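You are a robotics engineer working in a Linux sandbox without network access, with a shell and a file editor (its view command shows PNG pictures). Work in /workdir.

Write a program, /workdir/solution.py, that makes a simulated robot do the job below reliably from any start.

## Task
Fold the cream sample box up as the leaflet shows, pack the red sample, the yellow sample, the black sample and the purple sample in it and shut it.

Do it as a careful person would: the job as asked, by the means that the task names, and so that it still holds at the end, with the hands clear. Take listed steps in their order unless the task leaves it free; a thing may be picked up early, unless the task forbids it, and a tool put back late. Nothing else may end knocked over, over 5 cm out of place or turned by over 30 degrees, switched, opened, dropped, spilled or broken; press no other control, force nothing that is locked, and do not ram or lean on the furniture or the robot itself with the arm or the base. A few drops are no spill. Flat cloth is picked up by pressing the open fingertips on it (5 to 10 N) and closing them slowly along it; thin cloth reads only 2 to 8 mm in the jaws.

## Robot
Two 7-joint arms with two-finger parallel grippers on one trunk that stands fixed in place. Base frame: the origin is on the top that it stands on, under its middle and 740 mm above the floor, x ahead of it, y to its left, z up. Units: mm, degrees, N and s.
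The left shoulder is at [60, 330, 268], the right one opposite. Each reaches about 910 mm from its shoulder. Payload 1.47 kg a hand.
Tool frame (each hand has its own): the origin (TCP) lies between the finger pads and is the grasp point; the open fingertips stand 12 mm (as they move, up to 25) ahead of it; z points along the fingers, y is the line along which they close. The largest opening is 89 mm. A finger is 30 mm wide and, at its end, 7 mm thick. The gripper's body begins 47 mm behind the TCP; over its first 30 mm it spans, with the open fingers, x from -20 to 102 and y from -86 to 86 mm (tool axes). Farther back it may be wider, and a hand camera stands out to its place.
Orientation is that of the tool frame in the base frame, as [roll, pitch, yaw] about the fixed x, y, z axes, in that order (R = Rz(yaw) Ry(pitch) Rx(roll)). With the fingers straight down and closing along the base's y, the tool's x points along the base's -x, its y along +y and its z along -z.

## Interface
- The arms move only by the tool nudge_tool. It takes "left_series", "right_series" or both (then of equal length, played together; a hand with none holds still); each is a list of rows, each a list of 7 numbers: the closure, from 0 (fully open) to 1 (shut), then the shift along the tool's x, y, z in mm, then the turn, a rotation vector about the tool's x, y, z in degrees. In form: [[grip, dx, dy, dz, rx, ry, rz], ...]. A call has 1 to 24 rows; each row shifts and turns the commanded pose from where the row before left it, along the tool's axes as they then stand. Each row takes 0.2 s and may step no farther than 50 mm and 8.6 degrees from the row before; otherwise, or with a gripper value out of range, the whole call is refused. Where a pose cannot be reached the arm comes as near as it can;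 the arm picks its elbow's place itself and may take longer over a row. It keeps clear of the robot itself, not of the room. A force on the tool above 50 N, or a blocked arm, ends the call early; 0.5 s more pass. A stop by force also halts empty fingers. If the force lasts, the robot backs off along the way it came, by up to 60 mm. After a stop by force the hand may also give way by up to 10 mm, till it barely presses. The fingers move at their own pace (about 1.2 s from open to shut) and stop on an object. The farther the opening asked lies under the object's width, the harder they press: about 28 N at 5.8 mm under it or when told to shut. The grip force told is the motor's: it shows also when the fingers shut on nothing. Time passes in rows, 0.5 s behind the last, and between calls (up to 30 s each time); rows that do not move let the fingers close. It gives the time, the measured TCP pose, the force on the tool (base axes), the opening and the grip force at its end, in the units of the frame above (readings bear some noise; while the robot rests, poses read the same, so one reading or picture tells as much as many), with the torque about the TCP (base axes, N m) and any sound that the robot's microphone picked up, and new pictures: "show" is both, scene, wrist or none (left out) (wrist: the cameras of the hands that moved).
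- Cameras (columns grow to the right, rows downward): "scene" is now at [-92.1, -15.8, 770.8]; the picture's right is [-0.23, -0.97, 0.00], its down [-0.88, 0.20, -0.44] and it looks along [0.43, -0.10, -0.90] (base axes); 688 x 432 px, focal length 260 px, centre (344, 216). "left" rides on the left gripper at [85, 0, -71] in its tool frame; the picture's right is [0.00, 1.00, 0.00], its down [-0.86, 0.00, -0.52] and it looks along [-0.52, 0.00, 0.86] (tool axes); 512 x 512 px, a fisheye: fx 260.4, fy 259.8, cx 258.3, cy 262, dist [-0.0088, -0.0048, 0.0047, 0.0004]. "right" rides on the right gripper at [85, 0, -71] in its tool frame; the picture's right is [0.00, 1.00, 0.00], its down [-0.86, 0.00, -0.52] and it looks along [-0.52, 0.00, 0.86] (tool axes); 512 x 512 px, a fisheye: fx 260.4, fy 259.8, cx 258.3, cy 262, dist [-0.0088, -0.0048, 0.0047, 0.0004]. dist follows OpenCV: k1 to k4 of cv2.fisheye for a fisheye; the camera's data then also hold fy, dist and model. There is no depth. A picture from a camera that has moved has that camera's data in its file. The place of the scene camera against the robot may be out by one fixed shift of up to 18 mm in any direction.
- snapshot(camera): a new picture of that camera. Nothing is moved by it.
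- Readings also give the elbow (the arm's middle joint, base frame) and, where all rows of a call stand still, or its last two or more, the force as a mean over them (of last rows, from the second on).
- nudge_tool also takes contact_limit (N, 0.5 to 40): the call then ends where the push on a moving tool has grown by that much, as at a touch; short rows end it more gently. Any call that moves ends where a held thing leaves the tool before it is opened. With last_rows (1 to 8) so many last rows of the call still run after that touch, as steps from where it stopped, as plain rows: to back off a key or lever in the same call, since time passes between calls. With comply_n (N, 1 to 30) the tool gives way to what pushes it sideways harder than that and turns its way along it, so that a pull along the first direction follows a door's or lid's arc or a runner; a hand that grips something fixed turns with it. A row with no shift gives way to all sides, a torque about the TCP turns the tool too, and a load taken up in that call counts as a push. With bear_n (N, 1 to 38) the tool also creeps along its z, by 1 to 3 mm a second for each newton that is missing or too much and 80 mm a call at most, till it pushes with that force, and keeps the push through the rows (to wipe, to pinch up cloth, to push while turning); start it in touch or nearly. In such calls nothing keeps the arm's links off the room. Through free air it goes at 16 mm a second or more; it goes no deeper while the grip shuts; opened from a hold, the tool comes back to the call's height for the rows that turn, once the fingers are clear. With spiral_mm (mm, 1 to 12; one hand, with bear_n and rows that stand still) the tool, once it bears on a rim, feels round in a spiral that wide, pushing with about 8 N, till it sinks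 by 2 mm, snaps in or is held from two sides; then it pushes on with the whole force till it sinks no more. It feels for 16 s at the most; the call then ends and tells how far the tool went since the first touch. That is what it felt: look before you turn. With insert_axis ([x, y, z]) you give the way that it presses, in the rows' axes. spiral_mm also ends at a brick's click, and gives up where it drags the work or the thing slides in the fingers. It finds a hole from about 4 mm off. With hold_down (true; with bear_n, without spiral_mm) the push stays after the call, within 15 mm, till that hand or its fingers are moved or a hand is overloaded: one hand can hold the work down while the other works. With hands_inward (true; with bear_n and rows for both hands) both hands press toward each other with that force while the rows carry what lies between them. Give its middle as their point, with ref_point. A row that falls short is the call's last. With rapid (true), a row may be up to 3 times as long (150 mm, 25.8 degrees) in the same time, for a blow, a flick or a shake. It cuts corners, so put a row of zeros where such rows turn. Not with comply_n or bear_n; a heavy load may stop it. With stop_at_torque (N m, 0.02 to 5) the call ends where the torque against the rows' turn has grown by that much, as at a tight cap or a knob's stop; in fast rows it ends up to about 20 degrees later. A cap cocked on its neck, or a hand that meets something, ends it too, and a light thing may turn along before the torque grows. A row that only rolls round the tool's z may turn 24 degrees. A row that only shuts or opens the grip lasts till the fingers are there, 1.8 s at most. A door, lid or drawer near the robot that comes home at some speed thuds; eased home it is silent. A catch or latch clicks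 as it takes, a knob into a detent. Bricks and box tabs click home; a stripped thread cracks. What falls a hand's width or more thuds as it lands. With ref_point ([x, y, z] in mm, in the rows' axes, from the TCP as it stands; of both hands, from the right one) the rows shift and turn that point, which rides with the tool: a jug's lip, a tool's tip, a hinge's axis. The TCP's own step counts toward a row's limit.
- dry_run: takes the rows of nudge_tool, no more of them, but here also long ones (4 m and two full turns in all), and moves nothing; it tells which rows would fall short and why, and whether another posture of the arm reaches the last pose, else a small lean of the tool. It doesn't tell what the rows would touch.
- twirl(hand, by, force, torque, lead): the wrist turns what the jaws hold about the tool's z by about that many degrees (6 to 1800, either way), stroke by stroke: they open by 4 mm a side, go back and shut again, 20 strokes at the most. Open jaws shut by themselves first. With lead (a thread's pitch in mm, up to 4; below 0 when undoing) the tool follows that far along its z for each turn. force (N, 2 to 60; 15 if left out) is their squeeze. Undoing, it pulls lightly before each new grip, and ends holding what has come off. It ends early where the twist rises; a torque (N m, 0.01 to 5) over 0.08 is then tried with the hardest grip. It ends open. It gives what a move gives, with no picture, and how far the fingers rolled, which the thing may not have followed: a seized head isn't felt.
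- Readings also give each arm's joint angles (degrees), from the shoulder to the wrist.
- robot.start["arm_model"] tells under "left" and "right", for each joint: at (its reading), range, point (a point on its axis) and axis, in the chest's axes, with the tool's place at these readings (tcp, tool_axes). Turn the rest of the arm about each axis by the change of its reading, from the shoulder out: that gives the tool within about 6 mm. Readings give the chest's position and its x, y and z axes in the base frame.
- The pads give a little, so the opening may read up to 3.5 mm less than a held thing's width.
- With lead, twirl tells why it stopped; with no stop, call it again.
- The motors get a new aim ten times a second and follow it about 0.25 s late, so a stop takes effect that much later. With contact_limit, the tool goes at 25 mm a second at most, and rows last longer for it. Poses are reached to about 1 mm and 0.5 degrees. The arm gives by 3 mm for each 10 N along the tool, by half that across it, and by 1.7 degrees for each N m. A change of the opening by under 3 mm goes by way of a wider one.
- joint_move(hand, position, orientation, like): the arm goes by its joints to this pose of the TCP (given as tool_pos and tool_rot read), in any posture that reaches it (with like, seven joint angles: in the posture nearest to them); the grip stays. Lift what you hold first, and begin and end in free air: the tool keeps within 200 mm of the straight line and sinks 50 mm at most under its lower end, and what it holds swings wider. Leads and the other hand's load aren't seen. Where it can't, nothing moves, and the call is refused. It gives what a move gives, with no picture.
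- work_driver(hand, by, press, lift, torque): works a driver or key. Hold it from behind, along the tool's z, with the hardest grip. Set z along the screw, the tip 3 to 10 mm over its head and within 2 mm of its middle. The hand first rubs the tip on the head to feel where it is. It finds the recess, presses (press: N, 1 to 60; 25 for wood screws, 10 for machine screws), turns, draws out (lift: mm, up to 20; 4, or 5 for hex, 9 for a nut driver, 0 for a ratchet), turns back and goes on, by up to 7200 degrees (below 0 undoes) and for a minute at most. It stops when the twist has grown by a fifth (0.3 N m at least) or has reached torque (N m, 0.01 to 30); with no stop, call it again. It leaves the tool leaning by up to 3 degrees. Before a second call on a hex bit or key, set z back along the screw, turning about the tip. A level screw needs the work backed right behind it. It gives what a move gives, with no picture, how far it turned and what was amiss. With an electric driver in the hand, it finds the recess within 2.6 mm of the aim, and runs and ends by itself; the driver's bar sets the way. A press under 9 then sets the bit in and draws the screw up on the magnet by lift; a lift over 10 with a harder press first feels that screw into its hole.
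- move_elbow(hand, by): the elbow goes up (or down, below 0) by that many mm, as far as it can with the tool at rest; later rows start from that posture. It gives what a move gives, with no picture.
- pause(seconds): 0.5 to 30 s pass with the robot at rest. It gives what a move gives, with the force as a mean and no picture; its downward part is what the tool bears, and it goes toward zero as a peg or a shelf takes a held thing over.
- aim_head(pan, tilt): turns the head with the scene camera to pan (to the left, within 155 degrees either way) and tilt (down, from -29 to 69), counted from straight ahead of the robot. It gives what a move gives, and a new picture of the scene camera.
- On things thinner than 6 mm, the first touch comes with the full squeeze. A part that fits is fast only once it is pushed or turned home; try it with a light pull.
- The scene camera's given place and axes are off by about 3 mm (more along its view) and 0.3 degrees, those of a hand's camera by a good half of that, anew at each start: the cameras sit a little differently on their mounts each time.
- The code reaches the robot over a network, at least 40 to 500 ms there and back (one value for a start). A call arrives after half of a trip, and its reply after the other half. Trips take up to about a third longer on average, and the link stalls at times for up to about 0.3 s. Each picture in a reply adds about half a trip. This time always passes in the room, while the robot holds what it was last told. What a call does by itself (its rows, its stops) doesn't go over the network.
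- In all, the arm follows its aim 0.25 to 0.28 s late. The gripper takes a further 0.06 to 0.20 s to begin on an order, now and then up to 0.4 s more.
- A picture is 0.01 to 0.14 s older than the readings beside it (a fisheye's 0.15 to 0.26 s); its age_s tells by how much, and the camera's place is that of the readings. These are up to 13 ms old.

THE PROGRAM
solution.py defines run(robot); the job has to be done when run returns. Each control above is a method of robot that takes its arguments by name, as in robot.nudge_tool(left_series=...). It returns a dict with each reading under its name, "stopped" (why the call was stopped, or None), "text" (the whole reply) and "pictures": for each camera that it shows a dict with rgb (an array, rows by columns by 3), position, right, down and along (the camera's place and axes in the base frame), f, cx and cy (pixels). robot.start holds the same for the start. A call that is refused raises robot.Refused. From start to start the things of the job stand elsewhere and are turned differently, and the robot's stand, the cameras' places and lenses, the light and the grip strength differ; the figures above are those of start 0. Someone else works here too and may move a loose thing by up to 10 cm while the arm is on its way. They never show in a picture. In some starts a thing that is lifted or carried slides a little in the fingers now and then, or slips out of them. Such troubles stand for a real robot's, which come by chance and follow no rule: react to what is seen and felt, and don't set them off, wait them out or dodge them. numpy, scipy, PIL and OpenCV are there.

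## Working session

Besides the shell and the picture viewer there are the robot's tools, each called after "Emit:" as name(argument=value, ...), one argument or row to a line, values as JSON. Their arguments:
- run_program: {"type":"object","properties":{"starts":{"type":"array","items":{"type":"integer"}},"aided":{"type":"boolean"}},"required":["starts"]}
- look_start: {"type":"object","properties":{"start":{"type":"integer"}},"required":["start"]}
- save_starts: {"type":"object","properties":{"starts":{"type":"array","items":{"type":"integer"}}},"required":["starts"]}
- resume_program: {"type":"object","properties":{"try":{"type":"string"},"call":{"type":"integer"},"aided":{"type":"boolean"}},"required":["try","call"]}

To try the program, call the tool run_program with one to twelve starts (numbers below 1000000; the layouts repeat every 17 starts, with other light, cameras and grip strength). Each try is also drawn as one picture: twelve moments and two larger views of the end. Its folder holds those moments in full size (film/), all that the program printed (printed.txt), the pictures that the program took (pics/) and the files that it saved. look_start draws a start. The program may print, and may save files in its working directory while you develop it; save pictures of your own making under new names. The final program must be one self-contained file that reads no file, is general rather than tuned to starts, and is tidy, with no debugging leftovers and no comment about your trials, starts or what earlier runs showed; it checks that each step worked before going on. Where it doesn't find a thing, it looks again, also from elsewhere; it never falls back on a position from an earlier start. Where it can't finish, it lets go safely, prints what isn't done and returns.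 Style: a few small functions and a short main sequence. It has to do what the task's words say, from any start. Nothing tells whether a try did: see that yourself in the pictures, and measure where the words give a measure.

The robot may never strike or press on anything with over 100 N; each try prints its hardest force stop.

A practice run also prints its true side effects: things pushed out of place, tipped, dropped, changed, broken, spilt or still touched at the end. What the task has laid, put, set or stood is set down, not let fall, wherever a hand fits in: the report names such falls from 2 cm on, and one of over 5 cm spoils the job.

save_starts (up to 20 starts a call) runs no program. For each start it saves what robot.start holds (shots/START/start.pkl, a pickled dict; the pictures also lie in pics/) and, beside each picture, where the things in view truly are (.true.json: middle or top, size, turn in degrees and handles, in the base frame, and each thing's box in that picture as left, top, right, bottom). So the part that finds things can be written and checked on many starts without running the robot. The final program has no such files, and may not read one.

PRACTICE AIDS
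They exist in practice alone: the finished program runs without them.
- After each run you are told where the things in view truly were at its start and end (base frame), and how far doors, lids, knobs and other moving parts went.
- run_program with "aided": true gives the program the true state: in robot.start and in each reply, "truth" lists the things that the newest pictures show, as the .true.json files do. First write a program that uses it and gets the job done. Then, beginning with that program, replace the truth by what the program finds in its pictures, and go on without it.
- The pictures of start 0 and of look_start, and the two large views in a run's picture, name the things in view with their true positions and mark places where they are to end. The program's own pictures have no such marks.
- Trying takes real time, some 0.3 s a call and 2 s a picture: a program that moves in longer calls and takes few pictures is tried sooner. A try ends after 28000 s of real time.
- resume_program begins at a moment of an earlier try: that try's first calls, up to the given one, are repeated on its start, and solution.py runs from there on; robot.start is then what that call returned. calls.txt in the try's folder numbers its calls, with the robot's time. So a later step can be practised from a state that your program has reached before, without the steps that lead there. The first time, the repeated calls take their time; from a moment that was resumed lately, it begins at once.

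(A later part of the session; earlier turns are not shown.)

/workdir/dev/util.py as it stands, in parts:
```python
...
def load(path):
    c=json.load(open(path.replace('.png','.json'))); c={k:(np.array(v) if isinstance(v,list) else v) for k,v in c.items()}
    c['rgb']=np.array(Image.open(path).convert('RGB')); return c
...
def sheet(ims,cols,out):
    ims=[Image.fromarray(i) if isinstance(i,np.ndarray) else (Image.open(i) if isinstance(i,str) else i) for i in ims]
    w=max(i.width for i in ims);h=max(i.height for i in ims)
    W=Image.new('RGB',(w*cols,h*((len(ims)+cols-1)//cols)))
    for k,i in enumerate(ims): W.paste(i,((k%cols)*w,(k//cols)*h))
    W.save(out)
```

Emit:
resume_program(
  try="029_start7",
  call=121,
  aided=true,
)

```text
start 7: the program ran to its end; ended at 266 s after 21 calls; force stops 0; side effects: sample box is still touched; picture: runs/031_start7/film.png
truly, at the start (base frame, mm): cream sample box middle [163.0, 130.0, 2.0], turned -98.0 degrees; red sample middle [189.0, -238.0, 18.0], turned -11.0 degrees; cream sample box inside top [165.0, 130.0, 3.0], turned -98.0 degrees; yellow sample middle [264.0, -252.0, 18.0], turned -11.0 degrees; black sample middle [203.0, -163.0, 18.0], turned -11.0 degrees; purple sample middle [278.0, -177.0, 18.0], turned -11.0 degrees; blue work t-shirt middle [592.0, -533.0, 48.0], its own corners (two of the hem, then the upper outer ends) [[498.0, -541.0, 8.0], [602.0, -513.0, 6.0], [512.0, -662.0, 16.0], [523.0, -473.0, 5.0]], the middle of its top edge [703.0, -565.0, 8.0], 12% lying open; cream sample box lid flap middle [413.0, 94.0, 2.0], turned to 0.0 degrees (shut 90.0, open 0.0); cream sample box right lid wing middle [324.0, 8.0, 2.0], turned to 0.0 degrees (shut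 90.0, open 0.0); cream sample box lid middle [335.0, 106.0, 2.0], turned to -0.0 degrees (shut 90.0, open 0.0); white laundry tub middle [600.0, -555.0, 45.0], turned -90.0 degrees; cream sample box left lid wing middle [351.0, 203.0, 2.0], turned to 0.0 degrees (shut 90.0, open 0.0); cream sample box right back ear middle [236.0, 10.0, 2.0], turned to 0.0 degrees (shut 90.0, open 0.0); cream sample box back wall middle [252.0, 118.0, 2.0], turned to -0.0 degrees (shut 90.0, open 0.0); cream sample box left back ear middle [266.0, 225.0, 2.0], turned to 0.0 degrees (shut 90.0, open 0.0); folded blue work t-shirt middle [189.0, -564.0, 29.0], turned -89.0 degrees
truly, at the end (base frame, mm): cream sample box middle [302.0, 66.0, 1.0], turned -95.0 degrees; red sample middle [189.0, -238.0, 18.0], turned -11.0 degrees; cream sample box inside top [304.0, 66.0, 3.0], turned -95.0 degrees; yellow sample middle [264.0, -252.0, 18.0], turned -11.0 degrees; black sample middle [203.0, -163.0, 18.0], turned -11.0 degrees; purple sample middle [278.0, -177.0, 18.0], turned -11.0 degrees; cream sample box inner wall middle [228.0, 72.0, 58.0], turned to 31.9 degrees (shut 90.0, open 0.0); cream sample box back wall middle [391.0, 59.0, 2.0], turned to 0.8 degrees (shut 90.0, open 0.0); cream sample box wall top middle [209.0, 73.0, 40.0], turned to 56.2 degrees (shut 90.0, open 0.0); cream sample box front wall middle [222.0, 72.0, 19.0], turned to 52.1 degrees (shut 90.0, open 0.0); cream sample box left front ear middle [241.0, 130.0, 26.0], turned to 84.7 degrees (shut 90.0, open 0.0); cream sample box right front ear middle [233.0, 13.0, 24.0], turned to 87.3 degrees (shut 90.0, open 0.0); cream sample box right side middle [295.0, -20.0, 24.0], turned to 90.0 degrees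 (shut 90.0, open 0.0); cream sample box left side middle [309.0, 153.0, 24.0], turned to 86.7 degrees (shut 90.0, open 0.0); cream sample box right back ear middle [380.0, -39.0, 24.0], turned to -28.4 degrees (shut 90.0, open 0.0); cream sample box left back ear middle [395.0, 160.0, 23.0], turned to -30.7 degrees (shut 90.0, open 0.0)
truly, parts that move: cream sample box lid flap turns from 90 (shut) to 0 (open) degrees: 0 at the start, 0 to 0 on the way, 0 at the end; cream sample box right lid wing turns from 90 (shut) to 0 (open) degrees: 0 at the start, 0 to 0 on the way, 0 at the end; cream sample box lid turns from 90 (shut) to 0 (open) degrees: -0 at the start, -0.3 to -0 on the way, -0.3 at the end; cream sample box left lid wing turns from 90 (shut) to 0 (open) degrees: 0 at the start, 0 to 0 on the way, 0 at the end; cream sample box right back ear turns from 90 (shut) to 0 (open) degrees: 0 at the start, -28.4 to 0 on the way, -28.4 at the end; cream sample box back wall turns from 90 (shut) to 0 (open) degrees: -0 at the start, -0 to 0.8 on the way, 0.8 at the end; cream sample box left back ear turns from 90 (shut) to 0 (open) degrees: 0 at the start, -30.8 to 0 on the way, -30.7 at the end; cream sample box inner wall turns from 90 (shut) to 0 (open) degrees: 21.2 at the start, 21.2 to 57.3 on the way, 31.9 at the end
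flat r [ -0.2 -55.3  58.9] e [-0.2 -0.5  0.6] F [-0.6 -4.9  3.6] b=([302.0, 66.0, 1.0], -94.0, 0) fw=91.8 iw=34.5 lfe=102.8 ls=82.5 rfe=104.2 rs=83.2 wt=27.3 
press r [ -0.3 -50.9  52.2] e [-0.3  1.8  8.9] F [ 7.7 -3.3 20.7] b=([302.0, 66.0, 1.0], -95.0, 0) fw=91.9 iw=36.7 lfe=103.5 ls=83.0 rfe=104.9 rs=83.0 wt=53.1 
rest r [  1.  -96.2  87. ] e [0. 0. 0.] F [-0.3  0.2 -0.1] b=([302.0, 66.0, 1.0], -95.0, 0) fw=52.0 iw=22.9 lfe=82.0 ls=83.1 rfe=82.0 rs=83.1 wt=27.2 
flat r [ -0.7 -56.1  50.6] e [-0.6 -0.6  1.4] F [-1.3 -0.9  1.7] b=([302.0, 66.0, 1.0], -95.0, 0) fw=91.1 iw=35.7 lfe=96.3 ls=82.2 rfe=95.9 rs=82.7 wt=46.1 
down r [ -1.7 -58.1  23.5] e [-1.7 -1.5  5.1] F [ 2.  -4.5 11.5] b=([302.0, 66.0, 1.0], -95.0, 0) fw=90.6 iw=57.1 lfe=91.0 ls=90.2 rfe=91.0 rs=90.2 wt=98.0 
light r [ -1.8 -58.1  23.3] e [-1.7  4.6 11.3] F [ 6.2  3.5 22.9] b=([302.0, 66.0, 1.0], -95.0, 0) fw=90.4 iw=57.1 lfe=89.8 ls=90.2 rfe=89.8 rs=90.2 wt=98.2 
20.1
pinch r [ -2.7 -57.7  21.2] e [-2.5  4.9 15.2] F [ 6.8  0.5 29.8] b=([302.0, 66.0, 1.0], -95.0, 0) fw=90.2 iw=57.3 lfe=89.7 ls=90.2 rfe=89.7 rs=90.2 wt=98.2 
20.8
free r [ -1.5 -62.7  80.5] e [0. 0. 0.] F [ 0.2 -0.5  0.7] b=([302.0, 66.0, 1.0], -95.0, 0) fw=52.1 iw=31.9 lfe=84.7 ls=86.7 rfe=87.3 rs=90.0 wt=56.2
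```

```bash
cd /workdir; grep -E "STOP=[^N]|click|sound|short" $(ls -d runs/* | tail -1)/log.txt
```

```text
(no output)
```

```bash
cd /workdir/dev; ls -la; cat mk; cat lib0.py lib1.py lib2.py
```

```text
total 48
drwxr-xr-x 2 agent agent 4096 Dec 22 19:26 .
drwxr-xr-x 7 agent agent 4096 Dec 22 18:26 ..
-rw-r--r-- 1 agent agent 3153 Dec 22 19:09 exp.py
-rw-r--r-- 1 agent agent 1603 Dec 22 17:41 lib0.py
-rw-r--r-- 1 agent agent 3200 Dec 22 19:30 lib1.py
-rw-r--r-- 1 agent agent 1582 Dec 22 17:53 lib2.py
-rwxr-xr-x 1 agent agent   98 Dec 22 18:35 mk
-rw-r--r-- 1 agent agent 4558 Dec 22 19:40 ops.py
-rw-r--r-- 1 agent agent  176 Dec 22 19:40 t1.py
-rw-r--r-- 1 agent agent 1082 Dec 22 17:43 util.py
#!/bin/sh
cd /workdir/dev; cat lib0.py lib1.py lib2.py exp.py ops.py t1.py > ../solution.py; date
import numpy as np, cv2, time
from scipy.spatial.transform import Rotation as Rot

def rpy2R(rpy): return Rot.from_euler('xyz', rpy, degrees=True).as_matrix()
def R2rpy(R): return Rot.from_matrix(R).as_euler('xyz', degrees=True).tolist()
def unit(v):
    v=np.asarray(v,float); return v/np.linalg.norm(v)
def frame(z,x):
    z=unit(z); x=unit(np.asarray(x,float)-z*np.dot(x,z)); return np.column_stack([x,np.cross(z,x),z])
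def project(cam,P):
    P=np.atleast_2d(np.asarray(P,float))-np.asarray(cam['position'])
    x,y,z=P@np.asarray(cam['right']),P@np.asarray(cam['down']),P@np.asarray(cam['along'])
    if cam.get('model')=='fisheye':
        r=np.hypot(x,y); th=np.arctan2(r,z); k=cam['dist']
        d=th*(1+k[0]*th**2+k[1]*th**4+k[2]*th**6+k[3]*th**8)/np.maximum(r,1e-9)
        return np.column_stack([cam['cx']+cam['f']*x*d,cam['cy']+cam['fy']*y*d])
    return np.column_stack([cam['cx']+cam['f']*x/z,cam['cy']+cam['f']*y/z])
def rays(cam,uv):
    uv=np.atleast_2d(np.asarray(uv,float))
    a=(uv[:,0]-cam['cx'])/cam['f']; b=(uv[:,1]-cam['cy'])/cam.get('fy',cam['f'])
    if cam.get('model')=='fisheye':
        d=np.hypot(a,b); th=d.copy(); k=cam['dist']
        for _ in range(6): th=d/(1+k[0]*th**2+k[1]*th**4+k[2]*th**6+k[3]*th**8)
        s=np.sin(th)/np.maximum(d,1e-9); v=np.column_stack([a*s,b*s,np.cos(th)])
    else: v=np.column_stack([a,b,np.ones_like(a)])
    v=v@np.array([cam['right'],cam['down'],cam['along']])
    return v/np.linalg.norm(v,axis=1)[:,None]
def on_plane(cam,uv,z=0):
    v=rays(cam,uv); p=np.asarray(cam['position'],float)
    return p+v*((z-p[2])/v[:,2])[:,None]

def T(R,p):
    M=np.eye(4);M[:3,:3]=R;M[:3,3]=p;return M
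def RZ(a): return Rot.from_euler('z',a,degrees=True).as_matrix()
def RX(a): return Rot.from_euler('x',a,degrees=True).as_matrix()
def RY(a): return Rot.from_euler('y',a,degrees=True).as_matrix()
def tipz(g):
    a=np.radians(40.15-48.7*g); return 12+55*np.cos(a)-42.04
def gap_of(g):
    return 2*(9+55*np.sin(np.radians(40.15-48.7*g)))
class Rig:
    def __init__(s,robot):
        s.robot=robot;s.r=robot.start
        s.grip={h:float(np.clip(1-s.r[h+'_finger_gap']/89,0,1)) for h in('left','right')}
        for h in s.grip:
            if s.grip[h]>0.97:s.grip[h]=1.0
            if s.grip[h]<0.03:s.grip[h]=0.0
        s.cmd={h:s.pose(h) for h in('left','right')}
    def pose(s,h): return T(rpy2R(s.r[h+'_tool_rot']),s.r[h+'_tool_pos'])
    def force(s,h): return np.array(s.r[h+'_force'])
    def rows(s,h,path,step,turn):
        cur=s.cmd[h];out=[];g=s.grip[h]
        for item in path:
            M,g1=(item if isinstance(item,tuple) else (item,g))
            if M is None:M=cur
            rv=Rot.from_matrix(cur[:3,:3].T@M[:3,:3]).as_rotvec();d=M[:3,3]-cur[:3,3]
            n=max(1,int(np.ceil(max(np.linalg.norm(d)/step,np.degrees(np.linalg.norm(rv))/turn)-1e-6)))
            for k in range(n):
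                out.append([float(g+(g1-g)*(k+1)/n)]+(cur[:3,:3].T@d/n).tolist()+np.degrees(rv/n).tolist())
                cur=T(cur[:3,:3]@Rot.from_rotvec(rv/n).as_matrix(),cur[:3,3]+d/n)
            g=g1
        return out,cur,g
    def go(s,left=None,right=None,step=40,turn=8,**kw):
        rows={};end={}
        for h,p in(('left',left),('right',right)):
            if p is not None:
                rows[h],end[h],s.grip[h]=s.rows(h,p if isinstance(p,list) else [p],step,turn)
        n=max(len(v) for v in rows.values())
        for h,v in rows.items(): v+= [[v[-1][0]]+[0]*6]*(n-len(v))
        for i in range(0,n,24):
            s.r=s.robot.nudge_tool(**{h+'_series':v[i:i+24] for h,v in rows.items()},**kw)
            if s.r['stopped']:break
        for h in rows: s.cmd[h]=s.pose(h) if (s.r['stopped'] or 'bear_n' in kw or np.linalg.norm(s.force(h))<2.0) else end[h]
        if s.r['stopped'] and 'passed its limit' in s.r['stopped']: raise RuntimeError(s.r['stopped'])
        return s.r['stopped']
    def jump(s,h,M,like=None):
        kw={} if like is None else {'like':list(like)}
        s.r=s.robot.joint_move(hand=h,position=M[:3,3].tolist(),orientation=R2rpy(M[:3,:3]),**kw);s.cmd[h]=M.copy()
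    def snap(s,c):
        r=s.robot.snapshot(camera=c);s.truth=r.get('truth');return r['pictures'][c]
    def angles(s,tr=None):
        tr=tr or s.truth
        return {t['name'][17:] or 'box':(t['now'] if 'now' in t else (t['centre'],t['yaw'],t['tilt'])) for t in tr if t['name'].startswith('cream') and 'centre' in t}
    def say(s,h,B=np.eye(4),tag=''):
        M=np.linalg.inv(B)@s.pose(h);C=np.linalg.inv(B)@s.cmd[h]
        print(tag,h[0],'t',s.r['time'],'p',M[:3,3].round(1),'err',(M-C)[:3,3].round(1),'F',(B[:3,:3].T@s.force(h)).round(1),'gap',s.r[h+'_finger_gap'],s.r['stopped'] or '')
def box_truth(tr):
    t={x['name']:x for x in tr}['cream sample box'];return T(RZ(t['yaw']),t['centre'][:2]+[0])

class Kin:
    def __init__(s,start,h):
        m=start['arm_model'][h];c=np.array(start['chest position'])
        s.at=np.array(m['at']);s.lim=np.array(m['range']);s.pt=np.array(m['point'])+c
        s.ax=np.array([unit(a) for a in m['axis']]);s.M=T(frame(m['tool_axes'][2],m['tool_axes'][0]),np.array(m['tcp'])+c)
        s.K=[np.array([[0,-a[2],a[1]],[a[2],0,-a[0]],[-a[1],a[0],0]]) for a in s.ax]
        s.sign=1 if h=='right' else -1
    def fk(s,q):
        R=np.eye(3);p=np.zeros(3);P=[];A=[]
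        for i,d in enumerate(np.radians(q-s.at)):
            P.append(R@s.pt[i]+p);A.append(R@s.ax[i]);K=s.K[i]
            Ri=np.eye(3)+np.sin(d)*K+(1-np.cos(d))*K@K
            p=p+R@(s.pt[i]-Ri@s.pt[i]);R=R@Ri
        return T(R,p)@s.M,np.array(P),np.array(A)
    def ik(s,M,q,ref=None,n=60):
        q=np.array(q,float)
        for it in range(n):
            F,P,A=s.fk(q)
            e=np.r_[(M[:3,3]-F[:3,3])/300,Rot.from_matrix(M[:3,:3]@F[:3,:3].T).as_rotvec()]
            J=np.vstack([np.cross(A,F[:3,3]-P).T/300,A.T]);Ji=J.T@np.linalg.inv(J@J.T+1e-3*np.eye(6))
            dq=Ji@e
            if it<n-10: dq+=(np.eye(7)-Ji@J)@np.radians(np.array([0,0,-q[2],0,0,0,0]))*0.3
            q=np.clip(q+np.degrees(dq*min(1,0.4/max(np.abs(dq).max(),1e-9))),s.lim[:,0]+3,s.lim[:,1]-3)
        return q,np.linalg.norm(e)*300
    def natural(s,M):
        d=M[:3,3]-M[:3,2]*250-s.pt[0];a=np.degrees(np.arctan2(d[1],d[0]))*s.ax[0][2]
        sols=[s.ik(M,[a,10,0,130,0,50,j]) for j in(0,-110,110)]
        return min(sols,key=lambda t:t[1]*10+abs(t[0][6])*0.05+abs(t[0][4])*0.1)
```

```bash
cd /workdir/dev; cat exp.py ops.py t1.py util.py; ls ../runs
```

```text
np.set_printoptions(suppress=True,linewidth=150)
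class Exp(Rig):
    def __init__(s,robot,B=None):
        super().__init__(Logged(robot));s.K=None;s.B=B
        if 'arm_model' in robot.start: s.K={h:Kin(robot.start,h) for h in('left','right')}
    def P(s,p,z=(0,0,-1),x=(0,1,0),tip=23.5,off=(0,0)):
        R=frame(z,x);return s.B@T(R,np.array(p)-R@np.array([off[0],off[1],tip]))
    def nat(s,h,M):
        q,e=s.K[h].natural(M);s.jump(h,M,q)
        if e>1 or s.r['stopped']:print('JUMP',q.round(),e,s.r['stopped'])
    def st(s,h,tag='',keys=None,cam=None):
        M=np.linalg.inv(s.B)@s.pose(h);C=np.linalg.inv(s.B)@s.cmd[h]
        a=''
        if cam: s.snap(cam);a=s.angles()
        elif s.r.get('truth'): a=s.angles(s.r['truth'])
        if a and keys is not None: a=' '.join(f"{''.join(w[0] for w in k.split())}={v}" for k,v in sorted(a.items()) if any(x in k for x in keys))
        st=s.r['stopped'] or ''
        snd=[l for l in s.r['text'].split('\n') if 'sound' in l or 'click' in l]
        print(tag,h[0],(M[:3,3]+M[:3,2]*23.5).round(1),'e',(M-C)[:3,3].round(1),'F',(s.B[:3,:3].T@s.force(h)).round(1),a,st[:90],*snd)
    def hold(s,h,n):
        s.go(**{h:[s.cmd[h]]*3},bear_n=n,hold_down=True)
    def find(s,tr=None):
        tr=tr or s.r.get('truth') or s.truth
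        L={'left side':(-86.5,0),'right side':(86.5,0),'front wall':(0,-66.5),'back wall':(0,66.5)}
        t={x['name']:x for x in tr};b=t['cream sample box'];a=[];w=[]
        for k,v in L.items():
            if 'cream sample box '+k in t: a.append(v);w.append(t['cream sample box '+k]['pivot'][:2])
        a.append((0,0));w.append(b['centre'][:2]);a=np.array(a,float);w=np.array(w,float)
        yaw=b['yaw']
        if len(a)>3:
            A=a-a.mean(0);W=w-w.mean(0);yaw=np.degrees(np.arctan2((A[:,0]*W[:,1]-A[:,1]*W[:,0]).sum(),(A*W).sum()))
        R=RZ(yaw);s.B=T(R,np.r_[w.mean(0)-R[:2,:2]@a.mean(0),0]);return s.B
    def A(s,tag='',cam='scene'):
        s.snap(cam);a=s.angles();b=a.pop('box',None)
        print(tag,b,' '.join(f"{''.join(w[0] for w in k.split())}={v:.0f}" for k,v in sorted(a.items()) if abs(v)>0.9))

class Logged:
    def __init__(s,robot):
        s._r=robot;s.start=robot.start;s.Refused=robot.Refused;s._f=open('log.txt','w');s._n=0
    def __getattr__(s,name):
        def call(**kw):
            s._n+=1
            short={k:(len(v) if k.endswith('series') else v) for k,v in kw.items()}
            try: r=getattr(s._r,name)(**kw)
            except s.Refused as e:
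                s._f.write(f'#{s._n} {name} {short} REFUSED {e}\n');s._f.flush();raise
            s._f.write(f'#{s._n} {name} {short} t={r.get("time")} STOP={r.get("stopped")}\n')
            if name!='snapshot':
                for h in('left','right'):
                    if h+'_tool_pos' in r: s._f.write(f"    {h[0]} {r[h+'_tool_pos']} {r[h+'_tool_rot']} F{r[h+'_force']} g{r[h+'_finger_gap']} q{r[h+'_joint angles']}\n")
                for l in r['text'].split('\n'):
                    if l.strip() and not l.startswith(('left_','right_','time','chest','head')): s._f.write('    | '+l[:400]+'\n')
            s._f.flush();return r
        return call

UP=np.array([0,0,1.])
def cs(d): return np.array([np.cos(np.radians(d)),np.sin(np.radians(d))])
def padder(g,o,u,xdir,tilt=10,grip=0.6,gap=36.3,side=1):
    o=np.array([o[0],o[1],1.5]);u=np.array([u[0],u[1],0.]);t=np.radians(tilt)
    z=-UP*np.cos(t)-u*np.sin(t);R=frame(z,xdir);sg=np.sign(R[:,1]@u)*side
    return lambda a,b:g.P(o+u*a+UP*b,z,xdir,tipz(grip),(0,sg*gap/2))
def flap(g,h,o,u,L,xdir,over=150,top=55,i0=4,i1=6,tilt=10,grip=0.6,gap=36.3,rr=28,keys=None,step=6,split=False):
    Q=padder(g,o,u,xdir,tilt,grip,gap)
    g.go(**{h:[(Q(L+6,40),grip),Q(L+6,5)]})
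    g.go(**{h:[Q(L+6,-1.3)]},step=3);g.st(h,'down',keys)
    path=[Q(L,-1.3)]+[Q(*((L-np.interp(d,[0,20,top],[i0,i1,3]))*cs(d)+[0,-1.3])) for d in np.arange(0,top+1,5)]
    g.go(**{h:path},step=step);g.st(h,'lifted',keys,cam=h)
    if over>top:
        path=[Q(a,b) for a,b in np.linspace((L-3)*cs(top)+[0,-1.3],(1.5,rr),6)[1:]]
        path+=[Q(*(rr*cs(a)+1.5*cs(a-90))) for a in np.linspace(90,over,8)[1:]]
        g.go(**{h:path},step=step);g.st(h,'folded',keys,cam=h)
    return Q
def ear(g,h,sx,sy,z,xdir,over=140,r=38,zt=14,a0=-50,dwell=5,keys=None):
    R=frame(z,xdir);o=np.array([86.5*sx,63.2*sy,zt])
    def A(a):
        c,s=cs(a);d=np.array([-sx*s,sy*c,0]);n=np.array([sx*c,sy*s,0])
        sup=15*abs(n@R[:,0])+8*abs(n@R[:,1])+1.5
        return o+r*d+sup*n
    g.go(**{h:[(g.P(A(a0)+[0,0,50],z,xdir),1)]});g.go(**{h:[g.P(A(a0),z,xdir)]},step=20)
    g.go(**{h:[g.P(A(a),z,xdir) for a in np.linspace(a0,30,7)[1:]]},step=12);g.st(h,'ear30',keys,cam=h)
    g.go(**{h:[g.P(A(a),z,xdir) for a in np.linspace(30,over,10)[1:]]},step=12)
    g.r=g.robot.pause(seconds=dwell);g.st(h,'earmax',keys,cam=h)
    g.go(**{h:[g.P(A(a),z,xdir) for a in np.linspace(over,60,5)[1:]]+[g.P(A(60)+[0,0,55],z,xdir)]},step=25);g.st(h,'earrest',keys,cam=h)
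def grip_for(gap): return (40.15-np.degrees(np.arcsin((gap/2-9)/55)))/48.7
def chain(t1,t2,r,off=0):
    a=t1+t2
    return 45*cs(t1)+6.8*cs(t1+t2/2)+r*cs(a)+off*cs(a-90)
FK=['box','front','side','wall top','inner']
def front_lift(g,h,xdir):
    def Q(a,b,t,gap=50):
        gr=grip_for(gap+2) if gap>3 else 1
        return (padder(g,(0,-66.5),(0,-1),xdir,t,gr,gap)(a,b),gr)
    g.go(**{h:[Q(103,40,2)]});g.go(**{h:[Q(103,4,2)]},step=20)
    path=[Q(103,-2,4),Q(96,-2,4),Q(93,-1.8,4)]+[Q(*((48.5,-1.3)+(48-i)*cs(a)),t) for a,i,t in((4,5,0.5),(8,6,-2.5),(14,6.5,-3),(20,7,-2),(28,7.5,0),(36,7.5,2),(45,7.5,4),(55,7.5,6),(65,7,7))]
    g.go(**{h:path},step=9);g.st(h,'pass1',FK,cam=h)
    g.go(**{h:[Q(80,42,7),Q(100,30,7),Q(102,1,7)]},step=20);g.st(h,'back',FK,cam=h)
    g.go(**{h:[Q(49.5+47*cs(a)[0]+d,47*cs(a)[1]-m,7) for a,m,d in((14,10,0),(25,11,0),(35,12,0),(45,13,0),(55,14,0),(65,15,1),(75,17,2),(85,20,3))]},step=10);g.st(h,'pass2',FK,cam=h)
    g.go(**{h:[Q(53,22,4,25),Q(52.5,22,0,3),(None,1),(None,1)]},step=10);g.st(h,'pinched',FK,cam=h)
    g.go(**{h:[Q(*(chain(a,0,0)*0+45*cs(a)+6.8*cs(a+20-a/6)+19*cs(90+t)+(1.5-1.5*cs(a)[0],0)),-t,3) for a,t in zip(np.linspace(8,92,9),np.linspace(0,12,9))]},step=10)
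    g.r=g.robot.pause(seconds=2);g.st(h,'over',FK,cam=h)
    g.go(**{h:[Q(30,75,0,40),Q(50,80,7,50),Q(50,115,7,50)]},step=15);g.st(h,'rest',FK,cam=h)
def front_crease(g,h,xdir):
    C=lambda a,b:(padder(g,(0,-66.5),(0,-1),xdir,12,1,0)(a,b),1)
    g.go(**{h:[C(62,110),(None,1),(None,1)]});g.go(**{h:[C(62,50)]},step=20)
    g.go(**{h:[C(a,b) for a,b in((32,52),(12,60),(-4,61),(-12,56))]},step=9);g.st(h,'flat',FK,cam=h)
    g.go(**{h:[C(-13,50),C(-14,41)]},step=4);g.r=g.robot.pause(seconds=2);g.st(h,'press',FK,cam=h)
    g.go(**{h:[C(-13,60),C(15,75),C(30,85)]},step=15);g.st(h,'rest',FK,cam=h)
def front_roll(g,h,xdir):
    def I(p,gap,tilt):
        gr=grip_for(gap+2);return (padder(g,(0,-66.5),(0,-1),xdir,tilt,gr,gap+7,side=-1)(*p),gr)
    g.go(**{h:[I((35,80),40,15),I((25,68),40,15)]},step=15)
    g.go(**{h:[I(chain(a,b,r,5),40,15) for a,b,r in((65,70,28),(85,75,28),(92,90,27))]},step=8);g.st(h,'flat',FK,cam=h)
    g.go(**{h:[I(chain(91,b,r,5),gap,t) for b,r,gap,t in((105,27,40,13),(120,27,36,10),(135,28,30,7),(150,30,24,4),(162,33,17,2))]},step=5);g.st(h,'down',FK,cam=h)
    g.go(**{h:[(g.P((0,-63,12),(0,0,-1),xdir),grip_for(11)),(None,grip_for(11)),(None,grip_for(11))]},step=5);g.st(h,'light',FK,cam=h);print(g.r[h+'_finger_gap'])
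    g.go(**{h:[(g.P((0,-63,6),(0,0,-1),xdir),grip_for(7)),(None,grip_for(7)),(None,grip_for(7))]},step=3);g.st(h,'pinch',FK,cam=h);print(g.r[h+'_finger_gap'])
    g.go(**{h:[(None,0.6),(None,0.6),(None,0.6),g.P((0,-63,80),(0,0,-1),xdir)]},step=20);g.st(h,'free',FK,cam=h)
def run(robot):
    g=Exp(robot);g.snap('right');g.find(g.truth);P=g.P
    g.grip['right']=grip_for(52)
    front_crease(g,'right',(-1,0,0))
    front_roll(g,'right',(-1,0,0))
from lib0 import *
import json,glob
from PIL import Image
def load(path):
    c=json.load(open(path.replace('.png','.json'))); c={k:(np.array(v) if isinstance(v,list) else v) for k,v in c.items()}
    c['rgb']=np.array(Image.open(path).convert('RGB')); return c
def tri(obs):
    A=np.zeros((3,3));b=np.zeros(3)
    for cam,uv in obs:
        v=rays(cam,uv)[0];M=np.eye(3)-np.outer(v,v);A+=M;b+=M@cam['position']
    return np.linalg.solve(A,b)
def ortho(cam,o,ex,ey,w,h,s=1.0):
    u,v=np.meshgrid(np.arange(int(w*s))/s,np.arange(int(h*s))/s)
    P=np.asarray(o)+u.reshape(-1,1)*ex+v.reshape(-1,1)*ey
    uv=project(cam,P).astype(np.float32).reshape(u.shape+(2,))
    return cv2.remap(cam['rgb'],uv[...,0],uv[...,1],cv2.INTER_CUBIC)
def sheet(ims,cols,out):
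    ims=[Image.fromarray(i) if isinstance(i,np.ndarray) else (Image.open(i) if isinstance(i,str) else i) for i in ims]
    w=max(i.width for i in ims);h=max(i.height for i in ims)
    W=Image.new('RGB',(w*cols,h*((len(ims)+cols-1)//cols)))
    for k,i in enumerate(ims): W.paste(i,((k%cols)*w,(k//cols)*h))
    W.save(out)
002_start7
003_start7
004_start10
005_start10
006_start10
007_start4
008_start4
009_start4
010_start13
011_start4
012_start4
013_start4
014_start4
015_start7
016_start7
017_start7
018_start7
019_start7
020_start7
021_start7
022_start7
023_start7
024_start7
025_start7
026_start7
027_start7
028_start7
029_start7
030_start7
031_start7
```

```bash
cd /workdir; ls runs/031_start7 runs/031_start7/pics runs/031_start7/film; cat runs/031_start7/printed.txt; ls start0 start0/pics; ls shots/7 shots/7/pics
```

```text
runs/031_start7:
calls.txt
film
film.png
log.txt
pics
printed.txt
solution.py

runs/031_start7/film:
00_235s.png
01_235s.png
02_250s.png
03_250s.png
04_250s.png
05_250s.png
06_266s.png
07_266s.png
08_266s.png
09_266s.png
10_266s.png
11_266s.png

runs/031_start7/pics:
156_right.json
156_right.png
157_right.json
157_right.png
161_right.json
161_right.png
164_right.json
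164_right.png
167_right.json
167_right.png
170_right.json
170_right.png
172_right.json
172_right.png
174_right.json
174_right.png
176_right.json
176_right.png
179_right.json
179_right.png
flat r [ -0.2 -55.3  58.9] e [-0.2 -0.5  0.6] F [-0.6 -4.9  3.6] b=([302.0, 66.0, 1.0], -94.0, 0) fw=91.8 iw=34.5 lfe=102.8 ls=82.5 rfe=104.2 rs=83.2 wt=27.3 
press r [ -0.3 -50.9  52.2] e [-0.3  1.8  8.9] F [ 7.7 -3.3 20.7] b=([302.0, 66.0, 1.0], -95.0, 0) fw=91.9 iw=36.7 lfe=103.5 ls=83.0 rfe=104.9 rs=83.0 wt=53.1 
rest r [  1.  -96.2  87. ] e [0. 0. 0.] F [-0.3  0.2 -0.1] b=([302.0, 66.0, 1.0], -95.0, 0) fw=52.0 iw=22.9 lfe=82.0 ls=83.1 rfe=82.0 rs=83.1 wt=27.2 
flat r [ -0.7 -56.1  50.6] e [-0.6 -0.6  1.4] F [-1.3 -0.9  1.7] b=([302.0, 66.0, 1.0], -95.0, 0) fw=91.1 iw=35.7 lfe=96.3 ls=82.2 rfe=95.9 rs=82.7 wt=46.1 
down r [ -1.7 -58.1  23.5] e [-1.7 -1.5  5.1] F [ 2.  -4.5 11.5] b=([302.0, 66.0, 1.0], -95.0, 0) fw=90.6 iw=57.1 lfe=91.0 ls=90.2 rfe=91.0 rs=90.2 wt=98.0 
light r [ -1.8 -58.1  23.3] e [-1.7  4.6 11.3] F [ 6.2  3.5 22.9] b=([302.0, 66.0, 1.0], -95.0, 0) fw=90.4 iw=57.1 lfe=89.8 ls=90.2 rfe=89.8 rs=90.2 wt=98.2 
20.1
pinch r [ -2.7 -57.7  21.2] e [-2.5  4.9 15.2] F [ 6.8  0.5 29.8] b=([302.0, 66.0, 1.0], -95.0, 0) fw=90.2 iw=57.3 lfe=89.7 ls=90.2 rfe=89.7 rs=90.2 wt=98.2 
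20.8
free r [ -1.5 -62.7  80.5] e [0. 0. 0.] F [ 0.2 -0.5  0.7] b=([302.0, 66.0, 1.0], -95.0, 0) fw=52.1 iw=31.9 lfe=84.7 ls=86.7 rfe=87.3 rs=90.0 wt=56.2 
start0:
pics

start0/pics:
000_left.json
000_left.png
000_right.json
000_right.png
000_scene.json
000_scene.png
shots/7:
pics
start.pkl

shots/7/pics:
000_left.json
000_left.png
000_left.true.json
000_right.json
000_right.png
000_right.true.json
000_scene.json
000_scene.png
000_scene.true.json
```

View /workdir/start0/pics/000_scene.png

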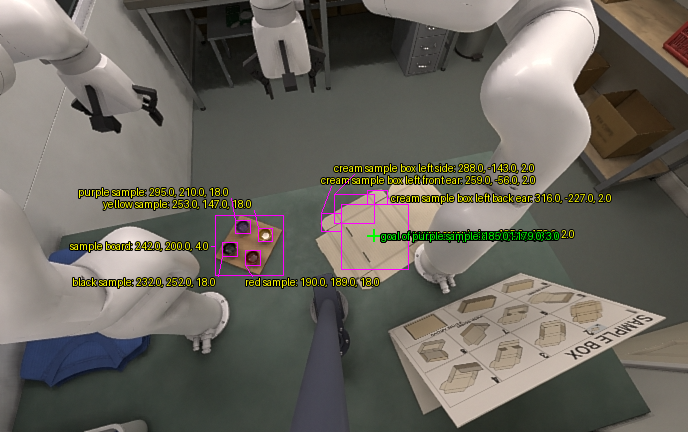

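```bash
cd /workdir/dev; python3 -c "
from util import *
import glob
f=sorted(glob.glob('../runs/031_start7/pics/*_right.png'))
print(f)
sheet([f[i] for i in (1,3,5,6,8,9)],3,'/tmp/a.png')
"; cat ../runs/031_start7/calls.txt | tail -30; python3 - <<'E'
import json
t=json.load(open('/workdir/shots/7/pics/000_scene.true.json'))
for x in (t if isinstance(t,list) else t.get('things',t)): print(x)
E
```

```text
['../runs/031_start7/pics/156_right.png', '../runs/031_start7/pics/157_right.png', '../runs/031_start7/pics/161_right.png', '../runs/031_start7/pics/164_right.png', '../runs/031_start7/pics/167_right.png', '../runs/031_start7/pics/170_right.png', '../runs/031_start7/pics/172_right.png', '../runs/031_start7/pics/174_right.png', '../runs/031_start7/pics/176_right.png', '../runs/031_start7/pics/179_right.png']
113 224.6 s nudge_tool
114 224.8 s snapshot
115 226.6 s nudge_tool
116 226.8 s snapshot
117 230.0 s nudge_tool
118 232.7 s pause
119 233.1 s snapshot
120 235.4 s nudge_tool
121 235.7 s snapshot
122 236.1 s snapshot
123 237.6 s nudge_tool
124 239.0 s nudge_tool
125 242.1 s nudge_tool
126 242.3 s snapshot
127 244.3 s nudge_tool
128 247.1 s pause
129 247.3 s snapshot
130 249.7 s nudge_tool
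131 249.9 s snapshot
132 251.9 s nudge_tool
133 254.5 s nudge_tool
134 254.8 s snapshot
135 257.7 s nudge_tool
136 257.9 s snapshot
137 259.7 s nudge_tool
138 259.9 s snapshot
139 261.7 s nudge_tool
140 262.1 s snapshot
141 265.7 s nudge_tool
142 266.0 s snapshot
{'name': 'cream sample box', 'centre': [163.0, 130.0, 2.0], 'size': [173.0, 133.0, 3.0], 'yaw': -98.0, 'tilt': 0, 'foot_top_z': [0.0, 3.0], 'box': [233, 208, 300, 262]}
{'name': 'red sample', 'centre': [189.0, -238.0, 18.0], 'size': [42.0, 42.0, 20.0], 'yaw': -11.0, 'tilt': 0, 'foot_top_z': [8.0, 28.0], 'box': [387, 183, 403, 198]}
{'name': 'cream sample box inside', 'top': [165.0, 130.0, 3.0], 'size': [146.0, 96.0], 'yaw': -98.0}
{'name': 'yellow sample', 'centre': [264.0, -252.0, 18.0], 'size': [42.0, 42.0, 20.0], 'yaw': -11.0, 'tilt': 0, 'foot_top_z': [8.0, 28.0], 'box': [384, 159, 399, 173]}
{'name': 'black sample', 'centre': [203.0, -163.0, 18.0], 'size': [42.0, 42.0, 20.0], 'yaw': -11.0, 'tilt': 0, 'foot_top_z': [8.0, 28.0], 'box': [360, 185, 375, 199]}
{'name': 'purple sample', 'centre': [278.0, -177.0, 18.0], 'size': [42.0, 42.0, 20.0], 'yaw': -11.0, 'tilt': 0, 'foot_top_z': [8.0, 28.0], 'box': [357, 161, 372, 175]}
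{'name': 'blue work t-shirt', 'centre': [592.0, -533.0, 48.0], 'corners': [[501.0, -461.0, 7.0], [528.0, -680.0, 11.0], [676.0, -634.0, 6.0], [655.0, -457.0, 65.0]], 'top_z': 148.0, 'own_corners': [[498.0, -541.0, 8.0], [602.0, -513.0, 6.0], [512.0, -662.0, 16.0], [523.0, -473.0, 5.0]], 'lies_open': 0.12, 'neck': [703.0, -565.0, 8.0], 'box': [413, 15, 465, 78]}
{'name': 'cream sample box lid flap', 'centre': [413.0, 94.0, 2.0], 'handles': [[424.0, 93.0, 2.0]], 'moves': 'turns', 'axis': [-0.14, -0.99, 0.0], 'pivot': [395.0, 97.0, 2.0], 'now': 0.0, 'shut_open': [90.0, 0.0], 'box': [238, 146, 290, 161]}
{'name': 'cream sample box right lid wing', 'centre': [324.0, 8.0, 2.0], 'handles': [[332.0, -6.0, 2.0]], 'moves': 'turns', 'axis': [-0.99, 0.14, 0.0], 'pivot': [323.0, 24.0, 2.0], 'now': 0.0, 'shut_open': [90.0, 0.0], 'box': [292, 158, 306, 191]}
{'name': 'cream sample box lid', 'centre': [335.0, 106.0, 2.0], 'moves': 'turns', 'axis': [-0.14, -0.99, 0.0], 'pivot': [274.0, 114.0, 2.0], 'now': -0.0, 'shut_open': [90.0, 0.0], 'box': [236, 156, 295, 199]}
{'name': 'white laundry tub', 'centre': [600.0, -555.0, 45.0], 'size': [300.0, 240.0, 90.0], 'yaw': -90.0, 'tilt': 0, 'foot_top_z': [0.0, 90.0], 'box': [396, 8, 487, 98]}
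{'name': 'cream sample box left lid wing', 'centre': [351.0, 203.0, 2.0], 'handles': [[363.0, 214.0, 2.0]], 'moves': 'turns', 'axis': [0.99, -0.14, 0.0], 'pivot': [346.0, 187.0, 2.0], 'now': 0.0, 'shut_open': [90.0, 0.0], 'box': [223, 164, 236, 198]}
{'name': 'cream sample box right back ear', 'centre': [236.0, 10.0, 2.0], 'handles': [[255.0, 11.0, 2.0]], 'moves': 'turns', 'axis': [-0.14, -0.99, 0.0], 'pivot': [210.0, 13.0, 2.0], 'now': 0.0, 'shut_open': [90.0, 0.0], 'box': [297, 191, 312, 209]}
{'name': 'cream sample box back wall', 'centre': [252.0, 118.0, 2.0], 'moves': 'turns', 'axis': [-0.14, -0.99, 0.0], 'pivot': [229.0, 121.0, 2.0], 'now': -0.0, 'shut_open': [90.0, 0.0], 'box': [234, 193, 297, 215]}
{'name': 'cream sample box left back ear', 'centre': [266.0, 225.0, 2.0], 'handles': [[284.0, 214.0, 2.0]], 'moves': 'turns', 'axis': [-0.14, -0.99, 0.0], 'pivot': [241.0, 230.0, 2.0], 'now': 0.0, 'shut_open': [90.0, 0.0], 'box': [218, 199, 233, 217]}
{'name': 'folded blue work t-shirt', 'centre': [189.0, -564.0, 29.0], 'size': [286.0, 372.0, 20.0], 'yaw': -89.0, 'tilt': 0, 'foot_top_z': [20.0, 39.0], 'box': [482, 157, 582, 231]}
```

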